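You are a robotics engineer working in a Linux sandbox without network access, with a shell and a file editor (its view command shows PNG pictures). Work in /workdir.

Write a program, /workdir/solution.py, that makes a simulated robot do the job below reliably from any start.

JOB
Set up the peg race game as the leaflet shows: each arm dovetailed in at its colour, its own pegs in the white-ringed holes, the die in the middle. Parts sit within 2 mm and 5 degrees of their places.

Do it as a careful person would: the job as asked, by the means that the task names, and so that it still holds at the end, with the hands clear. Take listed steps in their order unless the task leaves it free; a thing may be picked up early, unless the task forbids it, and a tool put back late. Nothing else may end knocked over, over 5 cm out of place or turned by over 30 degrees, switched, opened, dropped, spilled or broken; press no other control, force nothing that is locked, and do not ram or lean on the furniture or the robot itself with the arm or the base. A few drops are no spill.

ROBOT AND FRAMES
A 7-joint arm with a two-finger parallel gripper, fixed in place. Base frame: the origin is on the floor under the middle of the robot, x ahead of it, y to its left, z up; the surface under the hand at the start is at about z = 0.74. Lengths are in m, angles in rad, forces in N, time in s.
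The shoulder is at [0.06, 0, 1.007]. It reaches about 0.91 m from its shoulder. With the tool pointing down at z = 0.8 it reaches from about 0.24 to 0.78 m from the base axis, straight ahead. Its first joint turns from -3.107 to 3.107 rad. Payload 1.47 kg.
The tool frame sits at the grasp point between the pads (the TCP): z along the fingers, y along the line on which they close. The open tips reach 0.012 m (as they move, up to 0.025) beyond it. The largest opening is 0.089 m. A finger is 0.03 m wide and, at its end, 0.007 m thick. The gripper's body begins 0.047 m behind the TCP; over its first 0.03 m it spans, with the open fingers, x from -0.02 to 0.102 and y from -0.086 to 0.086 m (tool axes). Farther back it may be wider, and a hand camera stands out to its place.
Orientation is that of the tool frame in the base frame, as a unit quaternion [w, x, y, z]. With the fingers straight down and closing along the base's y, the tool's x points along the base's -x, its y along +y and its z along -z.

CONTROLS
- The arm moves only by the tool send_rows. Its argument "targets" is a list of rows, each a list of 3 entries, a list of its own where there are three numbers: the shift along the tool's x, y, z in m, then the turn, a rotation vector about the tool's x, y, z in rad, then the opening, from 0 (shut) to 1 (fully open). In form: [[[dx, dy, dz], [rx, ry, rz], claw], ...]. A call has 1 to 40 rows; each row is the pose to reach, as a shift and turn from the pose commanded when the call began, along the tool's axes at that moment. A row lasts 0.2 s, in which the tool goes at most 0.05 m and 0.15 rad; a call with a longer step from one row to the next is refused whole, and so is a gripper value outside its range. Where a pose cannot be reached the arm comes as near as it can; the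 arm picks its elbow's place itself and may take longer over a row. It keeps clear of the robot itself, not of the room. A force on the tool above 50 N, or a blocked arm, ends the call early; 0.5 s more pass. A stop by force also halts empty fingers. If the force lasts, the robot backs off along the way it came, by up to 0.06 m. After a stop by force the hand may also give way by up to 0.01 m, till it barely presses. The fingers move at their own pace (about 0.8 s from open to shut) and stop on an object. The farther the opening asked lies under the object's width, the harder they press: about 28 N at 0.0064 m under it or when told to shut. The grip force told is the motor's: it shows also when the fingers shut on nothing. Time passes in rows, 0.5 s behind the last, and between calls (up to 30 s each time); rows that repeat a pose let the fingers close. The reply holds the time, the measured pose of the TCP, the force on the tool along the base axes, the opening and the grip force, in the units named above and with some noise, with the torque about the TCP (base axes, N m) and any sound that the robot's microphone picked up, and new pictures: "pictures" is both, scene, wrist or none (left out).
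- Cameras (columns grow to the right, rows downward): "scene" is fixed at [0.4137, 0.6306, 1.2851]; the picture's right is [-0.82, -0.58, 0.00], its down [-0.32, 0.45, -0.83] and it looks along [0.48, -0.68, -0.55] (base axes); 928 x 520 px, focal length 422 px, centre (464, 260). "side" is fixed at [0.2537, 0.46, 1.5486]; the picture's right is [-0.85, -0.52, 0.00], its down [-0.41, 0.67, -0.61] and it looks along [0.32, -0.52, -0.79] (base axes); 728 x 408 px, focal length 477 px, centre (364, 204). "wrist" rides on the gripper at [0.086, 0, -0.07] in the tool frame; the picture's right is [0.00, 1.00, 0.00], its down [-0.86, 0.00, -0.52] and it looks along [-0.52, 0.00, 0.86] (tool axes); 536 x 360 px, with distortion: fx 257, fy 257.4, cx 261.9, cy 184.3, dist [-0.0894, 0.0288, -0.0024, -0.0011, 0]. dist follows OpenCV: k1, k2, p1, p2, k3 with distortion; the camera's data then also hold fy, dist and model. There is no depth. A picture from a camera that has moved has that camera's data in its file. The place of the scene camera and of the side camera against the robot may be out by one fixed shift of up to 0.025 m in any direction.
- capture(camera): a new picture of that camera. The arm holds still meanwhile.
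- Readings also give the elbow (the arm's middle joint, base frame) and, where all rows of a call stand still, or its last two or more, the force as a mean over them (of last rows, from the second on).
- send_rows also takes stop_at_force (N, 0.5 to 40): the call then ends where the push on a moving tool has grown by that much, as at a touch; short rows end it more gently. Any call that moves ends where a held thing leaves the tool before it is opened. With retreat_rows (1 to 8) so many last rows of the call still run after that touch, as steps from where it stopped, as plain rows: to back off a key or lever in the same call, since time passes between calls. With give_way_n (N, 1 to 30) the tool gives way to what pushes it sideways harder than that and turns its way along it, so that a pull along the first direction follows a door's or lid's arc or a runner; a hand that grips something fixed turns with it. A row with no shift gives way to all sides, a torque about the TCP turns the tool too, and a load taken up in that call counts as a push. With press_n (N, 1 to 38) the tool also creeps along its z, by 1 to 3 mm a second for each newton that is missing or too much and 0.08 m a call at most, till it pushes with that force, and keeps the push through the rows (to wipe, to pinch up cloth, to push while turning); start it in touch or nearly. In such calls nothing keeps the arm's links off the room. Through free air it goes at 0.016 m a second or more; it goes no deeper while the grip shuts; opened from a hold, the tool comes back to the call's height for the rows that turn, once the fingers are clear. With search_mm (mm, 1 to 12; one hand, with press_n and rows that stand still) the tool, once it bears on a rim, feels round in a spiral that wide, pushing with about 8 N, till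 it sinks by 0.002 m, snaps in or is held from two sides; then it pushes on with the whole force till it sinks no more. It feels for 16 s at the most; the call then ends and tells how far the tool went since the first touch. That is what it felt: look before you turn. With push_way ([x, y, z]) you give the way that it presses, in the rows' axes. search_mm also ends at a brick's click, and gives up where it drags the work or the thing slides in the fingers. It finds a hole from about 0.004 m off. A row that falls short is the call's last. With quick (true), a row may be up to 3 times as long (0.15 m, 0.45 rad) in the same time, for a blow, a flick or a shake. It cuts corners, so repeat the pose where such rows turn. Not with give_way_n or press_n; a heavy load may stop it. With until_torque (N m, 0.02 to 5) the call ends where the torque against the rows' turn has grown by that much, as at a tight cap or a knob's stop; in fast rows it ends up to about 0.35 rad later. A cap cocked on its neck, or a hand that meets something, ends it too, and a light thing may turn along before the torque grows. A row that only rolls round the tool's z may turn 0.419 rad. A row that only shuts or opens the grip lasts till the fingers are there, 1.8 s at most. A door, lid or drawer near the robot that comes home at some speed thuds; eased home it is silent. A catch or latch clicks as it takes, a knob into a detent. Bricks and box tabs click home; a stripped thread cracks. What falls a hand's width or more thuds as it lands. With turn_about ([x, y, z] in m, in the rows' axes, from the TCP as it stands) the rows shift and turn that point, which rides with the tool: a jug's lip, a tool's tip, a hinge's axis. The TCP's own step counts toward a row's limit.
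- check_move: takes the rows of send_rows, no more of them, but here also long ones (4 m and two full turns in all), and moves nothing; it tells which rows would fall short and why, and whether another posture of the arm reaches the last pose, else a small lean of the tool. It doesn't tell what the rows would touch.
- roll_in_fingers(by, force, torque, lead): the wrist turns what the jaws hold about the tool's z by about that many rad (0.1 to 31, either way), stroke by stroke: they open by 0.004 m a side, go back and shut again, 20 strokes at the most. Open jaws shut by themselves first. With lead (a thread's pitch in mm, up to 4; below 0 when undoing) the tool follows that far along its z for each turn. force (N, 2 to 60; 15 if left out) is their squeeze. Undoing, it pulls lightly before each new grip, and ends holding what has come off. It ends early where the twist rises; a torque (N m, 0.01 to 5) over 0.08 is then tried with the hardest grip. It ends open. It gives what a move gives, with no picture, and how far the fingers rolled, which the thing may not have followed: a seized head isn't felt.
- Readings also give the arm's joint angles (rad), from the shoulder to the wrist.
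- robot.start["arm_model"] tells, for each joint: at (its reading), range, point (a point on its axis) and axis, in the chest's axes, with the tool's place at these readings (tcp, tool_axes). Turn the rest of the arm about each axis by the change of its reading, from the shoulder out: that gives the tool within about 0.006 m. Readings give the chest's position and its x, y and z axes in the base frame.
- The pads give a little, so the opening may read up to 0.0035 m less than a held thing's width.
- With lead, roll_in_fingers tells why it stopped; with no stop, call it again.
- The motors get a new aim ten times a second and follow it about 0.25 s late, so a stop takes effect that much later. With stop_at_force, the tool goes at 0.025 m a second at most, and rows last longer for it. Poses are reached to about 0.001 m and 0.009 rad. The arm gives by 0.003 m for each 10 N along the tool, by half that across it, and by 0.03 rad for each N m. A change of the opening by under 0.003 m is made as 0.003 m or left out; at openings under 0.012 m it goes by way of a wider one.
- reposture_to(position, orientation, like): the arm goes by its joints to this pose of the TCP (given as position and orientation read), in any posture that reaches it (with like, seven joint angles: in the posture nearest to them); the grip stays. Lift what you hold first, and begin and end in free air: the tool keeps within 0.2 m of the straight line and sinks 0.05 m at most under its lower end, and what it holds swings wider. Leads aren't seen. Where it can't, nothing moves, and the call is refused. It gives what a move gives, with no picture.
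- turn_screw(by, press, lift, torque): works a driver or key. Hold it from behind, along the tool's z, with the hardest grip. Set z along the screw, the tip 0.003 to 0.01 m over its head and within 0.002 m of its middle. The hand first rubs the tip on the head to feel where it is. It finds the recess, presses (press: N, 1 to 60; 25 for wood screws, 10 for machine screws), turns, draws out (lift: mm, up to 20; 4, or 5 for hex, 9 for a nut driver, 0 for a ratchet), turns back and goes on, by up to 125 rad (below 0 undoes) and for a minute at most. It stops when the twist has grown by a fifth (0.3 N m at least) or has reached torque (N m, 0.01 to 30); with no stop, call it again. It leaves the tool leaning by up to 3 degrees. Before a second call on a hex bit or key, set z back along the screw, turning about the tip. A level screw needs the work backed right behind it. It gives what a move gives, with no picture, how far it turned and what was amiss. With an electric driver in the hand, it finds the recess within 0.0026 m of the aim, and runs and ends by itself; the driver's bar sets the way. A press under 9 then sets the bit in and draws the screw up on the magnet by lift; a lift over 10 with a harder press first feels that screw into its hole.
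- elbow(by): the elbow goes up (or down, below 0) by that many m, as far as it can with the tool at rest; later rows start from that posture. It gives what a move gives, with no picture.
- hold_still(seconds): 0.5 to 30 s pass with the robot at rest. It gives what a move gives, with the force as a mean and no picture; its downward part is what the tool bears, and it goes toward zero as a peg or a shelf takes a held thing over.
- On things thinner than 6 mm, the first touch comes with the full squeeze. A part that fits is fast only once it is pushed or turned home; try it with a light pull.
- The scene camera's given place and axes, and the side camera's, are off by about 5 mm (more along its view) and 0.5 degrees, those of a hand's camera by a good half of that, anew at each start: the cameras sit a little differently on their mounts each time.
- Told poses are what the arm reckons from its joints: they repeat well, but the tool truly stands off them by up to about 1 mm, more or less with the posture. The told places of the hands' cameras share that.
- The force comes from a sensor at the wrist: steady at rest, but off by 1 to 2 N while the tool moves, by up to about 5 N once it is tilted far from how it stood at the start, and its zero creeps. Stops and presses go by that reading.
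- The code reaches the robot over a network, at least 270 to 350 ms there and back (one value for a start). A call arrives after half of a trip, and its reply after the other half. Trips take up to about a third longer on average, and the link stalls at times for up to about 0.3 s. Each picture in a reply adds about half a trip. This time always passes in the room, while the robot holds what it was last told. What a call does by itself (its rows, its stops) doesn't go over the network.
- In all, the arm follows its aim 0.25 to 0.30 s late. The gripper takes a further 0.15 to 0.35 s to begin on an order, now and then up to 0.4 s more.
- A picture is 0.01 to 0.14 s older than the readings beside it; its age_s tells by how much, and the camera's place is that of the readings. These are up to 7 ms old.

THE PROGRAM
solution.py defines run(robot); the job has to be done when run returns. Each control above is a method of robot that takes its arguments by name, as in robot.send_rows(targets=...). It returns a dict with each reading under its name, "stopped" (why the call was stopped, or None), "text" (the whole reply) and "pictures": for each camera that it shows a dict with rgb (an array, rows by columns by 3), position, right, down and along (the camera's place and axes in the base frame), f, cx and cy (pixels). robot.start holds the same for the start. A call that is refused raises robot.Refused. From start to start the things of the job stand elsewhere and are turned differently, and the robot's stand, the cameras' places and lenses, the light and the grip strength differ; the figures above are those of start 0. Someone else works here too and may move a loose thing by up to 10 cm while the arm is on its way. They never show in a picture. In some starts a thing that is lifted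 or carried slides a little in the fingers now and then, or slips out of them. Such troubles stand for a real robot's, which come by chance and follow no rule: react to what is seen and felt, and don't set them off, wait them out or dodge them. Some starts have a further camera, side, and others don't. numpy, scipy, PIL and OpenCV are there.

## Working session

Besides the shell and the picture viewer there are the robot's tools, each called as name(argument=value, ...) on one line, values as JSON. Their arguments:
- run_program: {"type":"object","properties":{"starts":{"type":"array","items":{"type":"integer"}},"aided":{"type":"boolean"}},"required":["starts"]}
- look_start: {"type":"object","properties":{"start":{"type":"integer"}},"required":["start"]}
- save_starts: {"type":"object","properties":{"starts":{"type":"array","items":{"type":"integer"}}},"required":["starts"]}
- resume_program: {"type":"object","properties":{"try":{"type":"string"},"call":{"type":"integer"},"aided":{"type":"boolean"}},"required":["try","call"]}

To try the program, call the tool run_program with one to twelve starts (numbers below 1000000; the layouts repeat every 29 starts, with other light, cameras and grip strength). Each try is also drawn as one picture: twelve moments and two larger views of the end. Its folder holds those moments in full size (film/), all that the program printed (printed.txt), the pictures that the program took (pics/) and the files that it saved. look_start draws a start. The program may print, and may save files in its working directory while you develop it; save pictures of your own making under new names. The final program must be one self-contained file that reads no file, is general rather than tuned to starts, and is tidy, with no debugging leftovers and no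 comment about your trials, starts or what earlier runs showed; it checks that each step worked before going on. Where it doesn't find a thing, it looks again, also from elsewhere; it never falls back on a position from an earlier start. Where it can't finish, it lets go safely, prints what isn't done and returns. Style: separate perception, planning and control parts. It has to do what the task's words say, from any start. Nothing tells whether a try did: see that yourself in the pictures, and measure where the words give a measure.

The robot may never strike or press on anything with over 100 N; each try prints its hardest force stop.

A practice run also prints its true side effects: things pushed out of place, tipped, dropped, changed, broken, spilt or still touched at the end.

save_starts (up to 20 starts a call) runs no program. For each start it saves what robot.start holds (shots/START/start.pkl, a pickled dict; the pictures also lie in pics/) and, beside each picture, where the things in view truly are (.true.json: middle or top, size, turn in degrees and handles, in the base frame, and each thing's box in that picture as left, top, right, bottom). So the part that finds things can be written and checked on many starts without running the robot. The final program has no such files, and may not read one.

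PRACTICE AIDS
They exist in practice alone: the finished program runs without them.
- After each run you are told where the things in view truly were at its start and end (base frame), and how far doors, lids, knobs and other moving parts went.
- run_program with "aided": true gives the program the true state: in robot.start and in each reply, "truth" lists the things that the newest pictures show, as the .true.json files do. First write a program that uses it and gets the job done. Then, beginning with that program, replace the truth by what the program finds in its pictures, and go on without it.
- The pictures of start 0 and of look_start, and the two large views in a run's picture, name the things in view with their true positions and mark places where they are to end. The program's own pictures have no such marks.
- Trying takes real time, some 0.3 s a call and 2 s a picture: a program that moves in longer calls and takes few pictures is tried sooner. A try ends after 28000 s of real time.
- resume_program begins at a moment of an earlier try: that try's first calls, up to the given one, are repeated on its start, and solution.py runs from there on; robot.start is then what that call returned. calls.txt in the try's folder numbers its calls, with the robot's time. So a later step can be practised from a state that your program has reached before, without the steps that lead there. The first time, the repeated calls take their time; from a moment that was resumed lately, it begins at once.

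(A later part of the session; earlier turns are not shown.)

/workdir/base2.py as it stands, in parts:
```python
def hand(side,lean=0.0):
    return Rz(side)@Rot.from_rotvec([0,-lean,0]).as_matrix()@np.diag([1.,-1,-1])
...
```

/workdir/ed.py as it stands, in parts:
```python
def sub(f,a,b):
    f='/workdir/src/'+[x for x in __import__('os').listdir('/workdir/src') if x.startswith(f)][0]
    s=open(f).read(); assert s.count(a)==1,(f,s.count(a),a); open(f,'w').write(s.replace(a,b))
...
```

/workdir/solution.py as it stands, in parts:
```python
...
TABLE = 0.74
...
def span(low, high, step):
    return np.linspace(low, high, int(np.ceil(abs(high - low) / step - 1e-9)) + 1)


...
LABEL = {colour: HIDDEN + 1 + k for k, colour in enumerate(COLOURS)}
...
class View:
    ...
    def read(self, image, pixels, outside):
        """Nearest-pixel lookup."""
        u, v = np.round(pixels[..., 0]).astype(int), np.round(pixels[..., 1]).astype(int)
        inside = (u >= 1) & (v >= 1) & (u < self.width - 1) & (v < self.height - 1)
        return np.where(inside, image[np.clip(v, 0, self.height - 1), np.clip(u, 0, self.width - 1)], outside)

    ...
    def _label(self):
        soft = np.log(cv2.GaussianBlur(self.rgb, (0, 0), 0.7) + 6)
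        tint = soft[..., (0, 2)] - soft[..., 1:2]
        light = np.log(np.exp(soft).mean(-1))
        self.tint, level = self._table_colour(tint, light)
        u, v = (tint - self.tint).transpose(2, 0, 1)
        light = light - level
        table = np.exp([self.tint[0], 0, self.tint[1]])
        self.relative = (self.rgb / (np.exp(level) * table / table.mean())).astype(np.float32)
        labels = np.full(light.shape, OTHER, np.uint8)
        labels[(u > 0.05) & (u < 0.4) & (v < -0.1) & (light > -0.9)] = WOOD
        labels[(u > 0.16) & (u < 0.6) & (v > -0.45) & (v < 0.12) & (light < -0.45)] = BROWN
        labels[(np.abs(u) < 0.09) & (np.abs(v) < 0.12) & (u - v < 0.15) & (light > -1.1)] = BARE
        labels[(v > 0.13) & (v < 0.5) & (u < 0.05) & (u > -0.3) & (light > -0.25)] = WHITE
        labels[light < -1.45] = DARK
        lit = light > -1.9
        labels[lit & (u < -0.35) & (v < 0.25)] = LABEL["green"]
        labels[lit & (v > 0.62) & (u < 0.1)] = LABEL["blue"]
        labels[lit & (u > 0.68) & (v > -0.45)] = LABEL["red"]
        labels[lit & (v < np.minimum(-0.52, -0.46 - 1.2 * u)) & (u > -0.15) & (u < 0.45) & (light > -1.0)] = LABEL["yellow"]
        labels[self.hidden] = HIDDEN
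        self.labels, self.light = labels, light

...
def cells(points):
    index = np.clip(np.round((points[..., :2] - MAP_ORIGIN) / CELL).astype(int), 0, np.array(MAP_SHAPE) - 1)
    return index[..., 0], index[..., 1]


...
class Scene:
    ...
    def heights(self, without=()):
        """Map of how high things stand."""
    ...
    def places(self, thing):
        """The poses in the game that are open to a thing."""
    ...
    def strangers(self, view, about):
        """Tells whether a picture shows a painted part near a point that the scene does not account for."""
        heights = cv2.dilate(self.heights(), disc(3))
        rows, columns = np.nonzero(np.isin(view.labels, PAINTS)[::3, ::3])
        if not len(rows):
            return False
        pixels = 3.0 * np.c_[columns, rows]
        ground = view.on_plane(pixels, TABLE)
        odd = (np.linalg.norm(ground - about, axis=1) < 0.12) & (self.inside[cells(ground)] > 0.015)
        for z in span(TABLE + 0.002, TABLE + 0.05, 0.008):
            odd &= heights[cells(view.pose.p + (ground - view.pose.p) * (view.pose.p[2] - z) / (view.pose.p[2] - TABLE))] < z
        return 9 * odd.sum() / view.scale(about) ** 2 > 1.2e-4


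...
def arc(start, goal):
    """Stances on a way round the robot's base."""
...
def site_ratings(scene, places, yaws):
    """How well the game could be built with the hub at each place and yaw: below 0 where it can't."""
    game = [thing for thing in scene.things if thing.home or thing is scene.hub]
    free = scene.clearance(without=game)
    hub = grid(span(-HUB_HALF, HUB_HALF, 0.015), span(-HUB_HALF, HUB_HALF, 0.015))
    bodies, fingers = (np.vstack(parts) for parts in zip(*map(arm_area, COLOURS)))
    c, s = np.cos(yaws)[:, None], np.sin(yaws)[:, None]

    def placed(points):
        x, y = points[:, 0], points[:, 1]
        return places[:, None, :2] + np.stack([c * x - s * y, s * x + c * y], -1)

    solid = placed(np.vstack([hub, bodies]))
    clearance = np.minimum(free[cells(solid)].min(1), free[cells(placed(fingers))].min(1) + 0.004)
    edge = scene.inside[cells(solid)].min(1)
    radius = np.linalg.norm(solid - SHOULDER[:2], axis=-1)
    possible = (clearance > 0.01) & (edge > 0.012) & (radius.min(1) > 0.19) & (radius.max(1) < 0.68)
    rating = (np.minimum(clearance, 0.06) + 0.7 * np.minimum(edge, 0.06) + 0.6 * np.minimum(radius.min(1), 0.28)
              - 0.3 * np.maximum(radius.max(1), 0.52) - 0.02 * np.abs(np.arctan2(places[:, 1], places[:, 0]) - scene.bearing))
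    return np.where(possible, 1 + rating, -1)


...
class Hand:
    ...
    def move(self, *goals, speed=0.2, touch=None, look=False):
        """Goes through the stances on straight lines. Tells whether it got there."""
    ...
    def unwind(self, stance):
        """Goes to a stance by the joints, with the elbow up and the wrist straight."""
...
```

```bash
cd /workdir && cat src/60_task.py; cat debug.py
```

```text
# =============================================================================
# The task
# =============================================================================

SURVEY_STEP = 0.42
DEPTH = {"arm": THICK, "peg": STEM_LENGTH, "die": POCKET_DEPTH}
LEAD = {"hub": (0, 0, -THICK), "arm": (-0.008, 0, -THICK), "peg": (0, 0, 0), "die": (0, 0, -2 * DIE_HALF)}
NUDGES = 0.0012 * np.array([[0, 0, 0], [0, 0, 0], [1, 0, 0], [-1, 0, 0], [0, 1, 0], [0, -1, 0]])


class Setback(Exception):
    """A step did not work, or the table is not as it was last seen."""


def overview(bearing, far=False):
    return Stance(toward(bearing) * (0.6 if far else 0.42) + UP, bearing, 0.68 if far else 0.18)


class Job:
    def __init__(self, robot):
        self.camera = Camera()
        self.hand = Hand(robot)
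        self.scene = None
        self.held = None            # the thing in the fingers, with its pose in the tool frame
        self.fresh = False          # nothing has been touched since the last survey
        self.felt = set()           # places in which a part was felt to be all the way down
        self.tries = Counter()

    # ----- Moving ------------------------------------------------------------

    @property
    def carried(self):
        return [self.held.hull] if self.held else []

    @property
    def room(self):
        return Room(self.scene, without=[self.held.origin] if self.held else [])

    def way_to(self, stance):
        return route(self.room, self.hand.stance, stance, self.hand.width, self.carried)

    def travel(self, stance):
        """A free way to a stance, after straightening the arm out if it could not follow it."""
        way = self.way_to(stance)
        if not (way and self.hand.reaches(way)):
            trace("untangle", bool(way), self.hand.joints)
            self.rise()
            way = self.way_to(stance)
        if way is None:
            raise Setback("there is no free way")
        return way

    def go(self, *path, **options):
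        arrived = self.hand.move(*path, **{"speed": 0.14 if self.held else 0.2, **options})
        self.check_hold()
        if not arrived:
            raise Setback("the arm was held up")

    def feel(self, stance, speed, force):
        """Goes toward a stance till something is touched. Tells whether it was."""
        self.hand.move(stance, speed=speed, touch=force)
        self.check_hold()
        return bool(self.hand.reply["stopped"])

    def check_hold(self):
        if self.held and self.hand.opening < WIDTH[self.held.kind] - 0.006:
            name, self.held = self.held.name, None
            raise Setback(f"the {name} slipped out of the fingers")

    def rise(self):
        """Draws the hand up and in, and gives the arm its easy posture."""
        hand = self.hand
        easy = overview(float(np.clip(heading(hand.stance.p), -1.6, 1.6)))
        if self.scene:
            above = hand.stance.at_height(max(hand.stance.p[2], 0.9))
            above = above.shifted(-toward(heading(above.p)) * max(0.0, np.hypot(*above.p[:2]) - 0.58))
            hand.move(cruising(hand.stance, hand.opening, self.carried), above)
        hand.unwind(easy.shifted(0.08 * toward(easy.side) - 0.1 * UP) if self.held else easy)
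        self.check_hold()

    # ----- Looking -----------------------------------------------------------

    def look(self, *path):
        self.go(*path, look=True)
        view = View(self.hand.reply, self.camera)
        view.screen_by(self.scene and self.scene.leaflet)
        return view

    def look_at(self, point, stance):
        """A close picture of a point, with the hand turned much as it will be in a stance there."""
        return self.look(*self.travel(facing(point, stance.side, min(stance.lean, 0.6), self.carried)))

    def look_around(self, point, nearest=0.2, windings=(-1.2, 0.0, 1.2)):
        """Pictures of a point from as many of the given sides as can be reached."""
        views = []
        for winding in windings:
            stances = [facing(point, heading(point) + winding * share, lean, nearest=nearest)
                       for share, lean in ((1.0, 0.25), (0.6, 0.6), (0.3, 0.9))]
            ways = (self.way_to(stance) for stance in stances if strain(stance) < np.inf)
            way = next((way for way in ways if way and self.hand.reaches(way)), None)
            if way:
                views.append(self.look(*way))
        return views

    def sweep(self, shift):
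        """Pictures of the whole table: a near ring out to the table's ends, and back along a far one."""
        hand, views, bearings = self.hand, [], []

        def visit(stance):
            if hand.move(*arc(hand.stance, stance), look=True) or (hand.unwind(stance) and hand.move(stance, look=True)):
                views.append(View(hand.reply, self.camera))
                if self.camera.table_tint is None:
                    self.camera.table_tint = views[0].tint

        hand.set_opening(0.012)
        self.rise()
        start = heading(hand.stance.p) + shift
        for sign in (-1, 1):
            bearing = start + (sign > 0) * SURVEY_STEP
            while abs(bearing) < 1.9:
                visit(overview(bearing))
                bearings.append(bearing)
                if len(views) > 1 and np.mean(views[-1].labels[:views[-1].height // 2] == BARE) < 0.4:
                    break
                bearing += sign * SURVEY_STEP
        for bearing in sorted(bearings, reverse=True)[1:]:
            visit(overview(bearing + SURVEY_STEP / 2, far=True))
        return views

    def calibrate(self, views):
        """Adds close pictures of a part from three sides, and of another if these do not agree."""
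        parts = [thing for thing in self.scene.flats if thing.kind != "block"]
        for part in sorted(parts, key=lambda thing: abs(np.hypot(*thing.middle[:2]) - 0.52))[:3]:
            close = self.look_around(part.middle, 0.14, (1.9, 0.0, -1.9))
            views += close
            self.camera.calibrated = len(calibrate(self.camera, parts, views) & set(close)) == 3
            trace("mount", self.camera.mount * 1000, len(views), self.camera.calibrated)
            if self.camera.calibrated:
                return

    def survey(self):
        """Finds everything anew, with a second round from other places if something is missing."""
        views = self.sweep(0.0)
        self.scene = Scene(views, self.scene and self.scene.leaflet)
        if not self.camera.calibrated:
            self.calibrate(views)
            self.scene = Scene(views)
        if self.scene.missing():
            trace("missing", self.scene.missing())
            self.scene = Scene(views + self.sweep(SURVEY_STEP / 2), self.scene.leaflet)
        self.fresh = True
        trace("scene", self.scene)

    def inspect(self, peg):
        """Looks at a peg from all round, to tell anew how it stands or lies. Tells whether it was seen."""
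        self.tries[peg, "inspect"] += 1
        found = nearest_peg(peg, self.look_around(peg.middle), self.scene)
        trace("inspect", found and (found.lying, found.middle, found.score))
        if found:
            peg.pose = found.pose
        return found is not None

    def locate(self, thing, view):
        """Finds a thing anew in a close picture. Tells whether it lay much as expected."""
        found = refind(thing, view, self.scene)
        trace("locate", thing.name, found and (found.middle - thing.middle) * 1000, found and found.score)
        if found:
            self.scene.update(thing, found.pose)
        elif not (thing.kind == "peg" and self.inspect(thing)):
            raise Setback(f"the {thing.name} is not where it was")
        self.check_round(thing.middle, view)
        return found is not None

    def check_round(self, point, view):
        if not self.fresh and self.tries["strangers"] < 4 and self.scene.strangers(view, point):
            self.tries["strangers"] += 1
            raise Setback("something lies where nothing was")

    # ----- Handling ----------------------------------------------------------

    def choose(self, thing, goals, failures):
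        """The best move that the arm can follow all the way; after failures, one further down the list."""
        options = moves(self.scene, thing, goals)
        skip = 3 * max(0, failures - 1) % max(len(options), 1)
        room = Room(self.scene, without=[thing])
        for rank, move in enumerate((options[skip:] + options[:skip])[:18]):
            if self.hand.tangled or rank == 6:
                trace("tangled", rank, self.hand.joints)
                self.rise()
            take, put = move.grasp.stance(thing.pose), move.grasp.stance(move.goal)
            opening, carried = move.grasp.opening, [move.grasp.tool.local(HULLS[thing.kind])]
            stops = [self.hand.stance, facing(thing.middle, take.side, min(take.lean, 0.6)), take, put]
            legs = [route(room, a, b, opening, carried if a is take else ()) for a, b in zip(stops, stops[1:])]
            if all(legs) and self.hand.reaches(sum(legs, [])):
                trace("move", thing.name, "take", round(take.winding, 1), round(take.lean, 2), "put", round(put.winding, 1), round(put.lean, 2), move.grasp.opening, options.index(move), len(options))
                return move
        trace("no move", thing.name, len(options))
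        return None

    def pick(self, thing, grasp):
        """Takes a thing up. Tells whether it did; if it lies otherwise than planned, it is left there."""
        hand = self.hand
        hand.set_opening(grasp.opening)
        propped = thing.propped
        if not self.locate(thing, self.look_at(thing.middle, grasp.stance(thing.pose))) or thing.propped != propped:
            return False
        stance = grasp.stance(thing.pose, hand.stance.side)
        way = self.travel(stance)
        upward = thing.pose.R[:, 2] if propped else UP
        view = self.look(*way[:-1], stance.shifted(upward * min(0.035, way[-2].p[2] - stance.p[2])))
        self.fresh = False
        if not still_there(thing, view, self.scene):
            trace("GONE", thing.name)
            return False
        self.go(stance, touch=5)
        width = hand.grip(0.0)
        trace("grip", thing.name, width, (hand.measured.p - stance.p) * 1000)
        if abs(width - WIDTH[thing.kind]) > 0.004:
            raise Setback(f"the fingers did not get a good hold of the {thing.name}")
        self.held = Held.of(thing, hand.measured)
        self.go(stance.raised(0.02), speed=0.05)
        return True

    def stance_for(self, goal, side=None):
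        """The stance that brings the held thing to a pose."""
        rough = Stance.near(goal @ self.held.pose.inverse, side)
        lead = LEAD[self.held.kind]
        return rough.shifted(goal(lead) - rough.frame(self.held.pose(lead)))

    def sight(self, point, goal, aside=0.0):
        """Looks at a point past the held thing, and at how the fingers have that thing."""
        stance = self.stance_for(goal)
        view = self.look_at(point + aside * stance.R[:, 1], stance)
        self.held.refit(view)
        return view

    def take_aim(self, receiver, goal):
        """Finds anew the part that the held thing goes into; from beside it, if the held thing hides it."""
        for aside in (0.0, 0.08, -0.08):
            view = self.sight(receiver.middle, goal, aside)
            if refind(receiver, view, self.scene):
                break
        self.locate(receiver, view)

    def release(self, pose):
        thing, self.held = self.held.origin, None
        thing.pose = pose
        self.hand.grip(WIDTH[thing.kind] + RELEASE)
        self.go(self.hand.stance.raised(0.03), speed=0.08)
        return thing

    def set_down(self, goal, check=True):
        """Puts the held thing on the bare table."""
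        if check:
            self.check_round(goal.p, self.sight(goal.p, goal))
        stance = self.stance_for(goal)
        self.go(*self.travel(stance)[:-1], stance.raised(0.016))
        self.feel(stance.raised(-0.004), 0.008, 2.5)
        trace("down", self.held.name, (self.hand.measured.p - stance.p) * 1000, self.hand.reply["contact_force"], self.hand.reply["stopped"] is not None)
        thing = self.release(goal)
        if check:
            self.locate(thing, self.look_at(thing.middle, stance))

    def put_aside(self, check=True):
        """Puts the held thing on a free spot, from where it can be taken afresh."""
        thing = self.held.origin
        spots = placings(self.scene, self.room, thing.kind, self.held.pose.inverse,
                         table_poses(self.scene, thing, thing.lying))
        if not spots:
            raise Setback(f"there is no free spot for the {thing.name}")
        self.set_down(spots[0][1], check)

    def lower_into(self, goal):
        """One try at lowering the held thing into its place. Tells how far short of the bottom it ended."""
        hand, kind = self.hand, self.held.kind
        lead, depth = self.held.pose(LEAD[kind]), DEPTH[kind]
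        seat = self.stance_for(goal, hand.stance.side)
        entry = seat.raised(depth + 0.002)
        self.go(*self.travel(entry)[:-1], entry.raised(0.012))
        if not self.feel(entry, 0.012, 2.5):
            hand.settle(entry, lead)
            trace("entry", (hand.measured(lead) - goal(LEAD[kind])) * 1000)
            self.feel(hand.stance.at_height(seat.p[2] + depth - 0.005), 0.01, 3.5)
            trace("lead-in", (hand.measured(lead) - goal(LEAD[kind])) * 1000, hand.reply["stopped"] is not None)
            if hand.measured.p[2] < seat.p[2] + depth - 0.0018:
                self.feel(hand.stance.at_height(seat.p[2] - 0.003), 0.02, 9 if kind == "arm" else 5)
        trace("seat", (hand.measured(lead) - goal(LEAD[kind])) * 1000, hand.reply["contact_force"], hand.reply["stopped"] is not None)
        return (hand.measured(lead) - goal(LEAD[kind]))[2]

    def insert(self, goal):
        """Puts the held thing into the game. If it meets a rim it has slid, and is put down to be taken afresh."""
        kind = self.held.kind
        receiver = self.scene.receiver(self.held)
        place = receiver.pose.inverse @ goal
        for nudge in NUDGES if kind == "arm" or self.tries[self.held.name, "fit"] > 2 else NUDGES[:2]:
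            if not any(nudge):
                self.take_aim(receiver, receiver.pose @ place)
            goal = receiver.pose @ place
            short = self.lower_into(goal @ Frame(nudge))
            if short < DEPTH[kind] - 0.004:
                thing = self.release(goal)
                self.examine([thing], [self.look_at(thing.middle, self.hand.stance)])
                if abs(short) < 0.0013 and thing.home:
                    self.felt.add(self.scene.place_of(thing))
                else:
                    self.press(thing, goal)
                return
            self.go(self.hand.stance.raised(0.015), speed=0.04)
            if short > DEPTH[kind] + (0.004 if kind == "arm" else 0.002):
                break
        self.put_aside()

    def press(self, thing, goal):
        """Pushes a part home with a finger's end, and feels how far down it is."""
        hand = self.hand
        thing.pose = goal
        stance = pressing(self.scene, thing)
        if stance:
            hand.set_opening(0.0)
            self.go(*self.travel(stance.raised(DEPTH[thing.kind] + 0.003)))
            self.feel(stance.raised(-0.004), 0.015, 8)
            short = hand.measured.p[2] - stance.p[2]
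            trace("press", thing.name, short * 1000, hand.reply["contact_force"], hand.reply["stopped"] is not None)
            self.go(stance.raised(0.03), speed=0.08)
            thing.home = short < 0.002
            if not thing.home:
                thing.pose = goal.moved(np.r_[short * UP, 0, 0, 0])
        if thing.home:
            self.felt.add(self.scene.place_of(thing))

    def examine(self, things, views):
        """Checks that parts sit in their places, with a closer look at those that the pictures leave in doubt."""
        for thing in things:
            found = seated(thing, views, self.scene)
            if not (found and found.home):
                trace("doubt", thing.name)
                found = seated(thing, self.look_around(thing.middle, 0.16, (-0.7, 0.7)), self.scene)
            trace("examine", thing.name, found and found.home, found and (found.pose.p - thing.pose.p) * 1000, found and found.score)
            if found is None or (thing.home and not found.home):
                raise Setback(f"the {thing.name} is not in its place")
            thing.pose, thing.home = found.pose, found.home

    def let_go(self):
        """Lays down whatever is still in the fingers, on a free spot if it can, and opens them."""
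        hand = self.hand
        with suppress(Setback):
            if self.held:
                self.put_aside(check=False)
        if self.held:
            hand.move(hand.stance.raised(TABLE - lowest(hand.stance, hand.opening, self.carried)), touch=3)
        if hand.claw == 0:
            hand.grip(hand.opening + 0.012)
        self.held = None

    # ----- The leaflet's steps -----------------------------------------------

    def carry(self, thing, goals, purpose):
        """Takes a thing to one of the goals. Tells whether there was a way to try."""
        if self.tries[thing.name, purpose] >= 8 or self.tries["moves"] >= 60:
            return False
        move = self.choose(thing, goals, self.tries[thing.name, purpose])
        if move is None:
            return False
        self.tries.update([(thing.name, purpose), "moves"])
        if self.pick(thing, move.grasp):
            (self.insert if purpose == "fit" else self.set_down)(move.goal)
        if thing.home:
            self.tries[thing.name, purpose] = 0
        return True

    def make_room(self):
        """Step 1: the hub has to lie where all four arms can go round it."""
        hub = self.scene.hub
        begun = any(thing.home for thing in self.scene.things)
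        if begun or site_ratings(self.scene, hub.pose.p[None], np.array([hub.pose.yaw]))[0] > 0:
            return False
        site = best_site(self.scene)
        return bool(site) and self.carry(hub, [site @ Frame(R=turn_z(k * np.pi / 2)) for k in range(4)], "shift")

    def fit_one(self, kind):
        """Steps 2 to 4: one more arm, peg or the die.

        A lying peg is stood up first. What is in the way, or can't be dealt with from where it is,
        goes to a free spot.
        """
        scene = self.scene
        loose = [thing for thing in scene.loose(kind) if scene.places(thing)]
        loose.sort(key=lambda thing: (not thing.propped, thing.lying, np.hypot(*thing.middle[:2])))
        for thing in loose:
            if thing.lying:
                if self.carry(thing, table_poses(scene, thing), "stand"):
                    return True
            elif not scene.in_the_way(thing):
                goals = sum(map(spins, scene.places(thing)), []) if kind == "peg" else scene.places(thing)
                if self.carry(thing, goals, "fit"):
                    return True
        return (any(self.carry(other, table_poses(scene, other, other.lying), "shift")
                    for thing in loose for other in scene.in_the_way(thing) or [thing])
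                or any(self.inspect(thing) for thing in loose if kind == "peg" and not self.tries[thing, "inspect"]))

    def advance(self, in_order):
        """Does the next thing that the leaflet asks for. Tells whether there was one that could be done."""
        if self.make_room():
            return True
        for kind in STEPS:
            if self.fit_one(kind):
                return True
            if in_order and self.scene.undone([kind]):
                break
        return False

    def confirm(self):
        """Looks the game over from close by. Tells whether what was taken for done still is."""
        done = [thing for thing in self.scene.things if thing.home]
        for thing in done:
            if self.scene.place_of(thing) not in self.felt:
                self.press(thing, min(self.scene.places(thing), key=lambda place: sum(place.gap(thing.pose))))
        if not all(thing.home for thing in done):
            return False
        self.hand.set_opening(0.012)
        self.examine(done, self.look_around(self.scene.hub.middle, 0.24))
        return True

    def work(self):
        stale, setbacks, rounds = True, 0, 0
        while setbacks < 12:
            try:
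                if stale:
                    self.survey()
                    stale = False
                if self.scene.hub is None:
                    raise Setback("the hub is not to be seen")
                if not self.advance(in_order=rounds < 2) and self.confirm():
                    if not self.scene.undone() or rounds == 2:
                        return
                    stale, rounds = True, rounds + 1
            except Setback as setback:
                print(f"Looking again: {setback}.")
                trace("SETBACK", setback)
                self.let_go()
                stale, setbacks = True, setbacks + 1


def run(robot):
    job = Job(robot)
    try:
        job.work()
    except robot.Refused as refusal:
        print(f"The robot refused a move: {refusal}")
    job.let_go()
    job.rise()
    undone = job.scene.undone() if job.scene else ["the table could not be surveyed"]
    print("Not done: " + "; ".join(undone) if undone else "The game is set up.")


import pickle
LOG=open('log.txt','w'); REC=None
np.set_printoptions(suppress=True,linewidth=200,precision=2)
def trace(*a):
    def f(x):
        if isinstance(x,Scene): return '; '.join('%s%s%s %.3f,%.3f'%(t.name,'*'*t.home,'_'*t.lying,*t.middle[:2]) for t in x.things)+' MISSING %s'%x.missing()
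        return round(float(x),4) if isinstance(x,(float,np.floating)) else x
    print(REC.n,*map(f,a),file=LOG,flush=True)
class Rec:
    def __init__(s,robot): s._r=robot; s.start=robot.start; s.Refused=robot.Refused; s.n=0; s.f=open('log.pkl','wb'); pickle.dump((0,'start',{},robot.start),s.f)
    def __getattr__(s,k):
        def call(**kw):
            try: r=getattr(s._r,k)(**kw)
            except s.Refused as e:
                trace('REFUSED',k,e); raise
            s.n+=1; pickle.dump((s.n,k,kw,r),s.f); s.f.flush()
            if r.get('stopped') and 'stop_at_force' not in kw: trace('STOP',r['stopped'])
            for key in r:
                if 'sound' in key or 'heard' in key: trace('SOUND',key,r[key])
            return r
        return call
_run=run
def run(robot):
    global REC
    REC=Rec(robot); _run(REC)
```

```bash
cd /workdir && cat > final.py <<'EOF'
import glob,re
text=''.join(open(f).read() for f in sorted(glob.glob('src/*.py')))
lines=[l for l in text.split('\n') if not re.match(r'\s*trace\(',l) and l.strip()!='before = self.measured']
open('solution.py','w').write('\n'.join(lines))
EOF
python3 final.py && python3 -m py_compile solution.py && wc solution.py; python3 -m pyflakes solution.py; python3 -m flake8 --version; awk 'length>120{print FILENAME": "FNR": "length}' solution.py; grep -n "trace\|truth\|open(" solution.py
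python3 - <<'EOF'
import ast,re,collections
src=open('/workdir/solution.py').read()
tree=ast.parse(src)
names=set()
for n in ast.walk(tree):
    if isinstance(n,(ast.FunctionDef,ast.ClassDef)): names.add(n.name)
    if isinstance(n,ast.Assign) and n.col_offset==0:
        for t in n.targets:
            for x in ast.walk(t):
                if isinstance(x,ast.Name): names.add(x.id)
    if isinstance(n,ast.Attribute) and isinstance(n.ctx,ast.Store): names.add(n.attr)
    if isinstance(n,(ast.Import,ast.ImportFrom)):
        for a in n.names: names.add(a.asname or a.name)
for k in sorted(names):
    c=len(re.findall(r'\b'+k+r'\b',src))
    if c<2: print('unused',k)
# unused locals
for f in ast.walk(tree):
    if isinstance(f,ast.FunctionDef):
        st={x.id for x in ast.walk(f) if isinstance(x,ast.Name) and isinstance(x.ctx,ast.Store)}|{a.arg for a in f.args.args}
        ld={x.id for x in ast.walk(f) if isinstance(x,ast.Name) and isinstance(x.ctx,ast.Load)}
        u=st-ld-{'_','self','cls'}
        if u: print(f.name,u)
EOF
```

```text
  2175  12032 101653 solution.py
solution.py: 471: 124
solution.py: 1130: 125
solution.py: 1561: 126
solution.py: 1850: 121
unused __call__
unused __matmul__
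python3.13: No module named pyflakes
python3.13: No module named flake8
```

```bash
cd /workdir && ls runs | tail -30; grep -E "no move|SETBACK|GONE|untangle|tangled|missing|inspect|press|STOP|REFUSED|None|doubt|lead-in.*True" runs/022_start*/log.txt | grep -v " scene " | cut -c1-220
```

```text
019_start85
019_start86
019_start87
019_start88
019_start89
020_start77
021_start100
021_start70
021_start90
021_start91
021_start92
021_start93
021_start94
021_start95
021_start96
021_start97
021_start98
021_start99
022_start101
022_start102
022_start103
022_start104
022_start105
022_start106
022_start107
022_start108
022_start109
022_start110
022_start111
022_start113
runs/022_start102/log.txt:128 STOP stopped in row 14: the held thing left the tool; the commanded pose is now the measured one
runs/022_start102/log.txt:128 SETBACK the blue arm slipped out of the fingers
runs/022_start102/log.txt:208 STOP stopped in row 8: the held thing left the tool; the commanded pose is now the measured one
runs/022_start102/log.txt:208 SETBACK the yellow peg slipped out of the fingers
runs/022_start102/log.txt:338 tangled 0 [ 1.02  0.67 -1.31  2.44  0.29  0.39  1.11]
runs/022_start102/log.txt:363 no move blue peg 0
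runs/022_start105/log.txt:57 STOP stopped in row 1: the held thing left the tool; the commanded pose is now the measured one
runs/022_start105/log.txt:57 SETBACK the red arm slipped out of the fingers
runs/022_start105/log.txt:107 press red arm 0.3964 [0.1, -0.1, 1.6] True
runs/022_start105/log.txt:171 press yellow arm 0.1964 [1.0, -0.1, 0.9] True
runs/022_start105/log.txt:357 press die 0.3964 [0.9, -0.5, 1.5] True
runs/022_start106/log.txt:239 STOP stopped in row 21: the held thing left the tool; the commanded pose is now the measured one
runs/022_start106/log.txt:239 SETBACK the red peg slipped out of the fingers
runs/022_start106/log.txt:300 no move yellow peg 0
runs/022_start106/log.txt:300 tangled 0 [ 1.11  0.65 -1.41  2.65  0.72  0.21  0.53]
runs/022_start107/log.txt:33 locate hub None None
runs/022_start107/log.txt:33 SETBACK the hub is not where it was
runs/022_start107/log.txt:84 STOP stopped in row 15: the held thing left the tool; the commanded pose is now the measured one
runs/022_start107/log.txt:84 SETBACK the green arm slipped out of the fingers
runs/022_start107/log.txt:159 STOP stopped in row 8: the held thing left the tool; the commanded pose is now the measured one
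runs/022_start107/log.txt:159 SETBACK the red arm slipped out of the fingers
runs/022_start107/log.txt:226 lead-in [-0.08  0.17 17.66] True
runs/022_start108/log.txt:117 no move yellow arm 0
runs/022_start108/log.txt:117 no move yellow arm 0
runs/022_start108/log.txt:283 press green peg 0.1964 [-0.2, -0.1, 0.9] True
runs/022_start111/log.txt:290 tangled 0 [ 2.04  0.22 -2.18  2.68 -0.4   0.9   2.33]
runs/022_start113/log.txt:42 SETBACK something lies where nothing was
runs/022_start113/log.txt:104 press green arm 0.5964 [0.0, 0.3, 1.0] True
```

```bash
cd /workdir && cat ed.py && python3 - <<'EOF'
from ed import *
sub('20','''        labels[lit & (v < np.minimum(-0.52, -0.46 - 1.2 * u)) & (u > -0.15) & (u < 0.45) & (light > -1.0)] = LABEL["yellow"]
''','''        labels[(light > -1.0) & (u > -0.15) & (u < 0.45) & (v < np.minimum(-0.52, -0.46 - 1.2 * u))] = LABEL["yellow"]
''')
sub('35','''        for z in span(TABLE + 0.002, TABLE + 0.05, 0.008):
            odd &= heights[cells(view.pose.p + (ground - view.pose.p) * (view.pose.p[2] - z) / (view.pose.p[2] - TABLE))] < z
''','''        eye = view.pose.p
        for z in span(TABLE + 0.002, TABLE + 0.05, 0.008):
            odd &= heights[cells(eye + (ground - eye) * (eye[2] - z) / (eye[2] - TABLE))] < z
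''')
sub('40','''    rating = (np.minimum(clearance, 0.06) + 0.7 * np.minimum(edge, 0.06) + 0.6 * np.minimum(radius.min(1), 0.28)
              - 0.3 * np.maximum(radius.max(1), 0.52) - 0.02 * np.abs(np.arctan2(places[:, 1], places[:, 0]) - scene.bearing))
''','''    aside = np.abs(np.arctan2(places[:, 1], places[:, 0]) - scene.bearing)
    rating = (np.minimum(clearance, 0.06) + 0.7 * np.minimum(edge, 0.06) + 0.6 * np.minimum(radius.min(1), 0.28)
              - 0.3 * np.maximum(radius.max(1), 0.52) - 0.02 * aside)
''')
sub('60','''            if hand.move(*arc(hand.stance, stance), look=True) or (hand.unwind(stance) and hand.move(stance, look=True)):
''','''            arrived = hand.move(*arc(hand.stance, stance), look=True)
            if arrived or (hand.unwind(stance) and hand.move(stance, look=True)):
''')
EOF
python3 final.py && python3 -m py_compile solution.py && awk 'length>120{print FILENAME": "FNR": "length}' solution.py; cp solution.py final_v1.py; md5sum solution.py
```

```text
def sub(f,a,b):
    f='/workdir/src/'+[x for x in __import__('os').listdir('/workdir/src') if x.startswith(f)][0]
    s=open(f).read(); assert s.count(a)==1,(f,s.count(a),a); open(f,'w').write(s.replace(a,b))
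def cut(f,a,b,new=''):
    f='/workdir/src/'+[x for x in __import__('os').listdir('/workdir/src') if x.startswith(f)][0]
    s=open(f).read(); assert s.count(a)==1,(f,s.count(a),a); i=s.index(a); j=s.index(b,i+1) if b else len(s)
    open(f,'w').write(s[:i]+new+s[j:])
a6c1c5c4542411cfab0517291e30f702  solution.py
```

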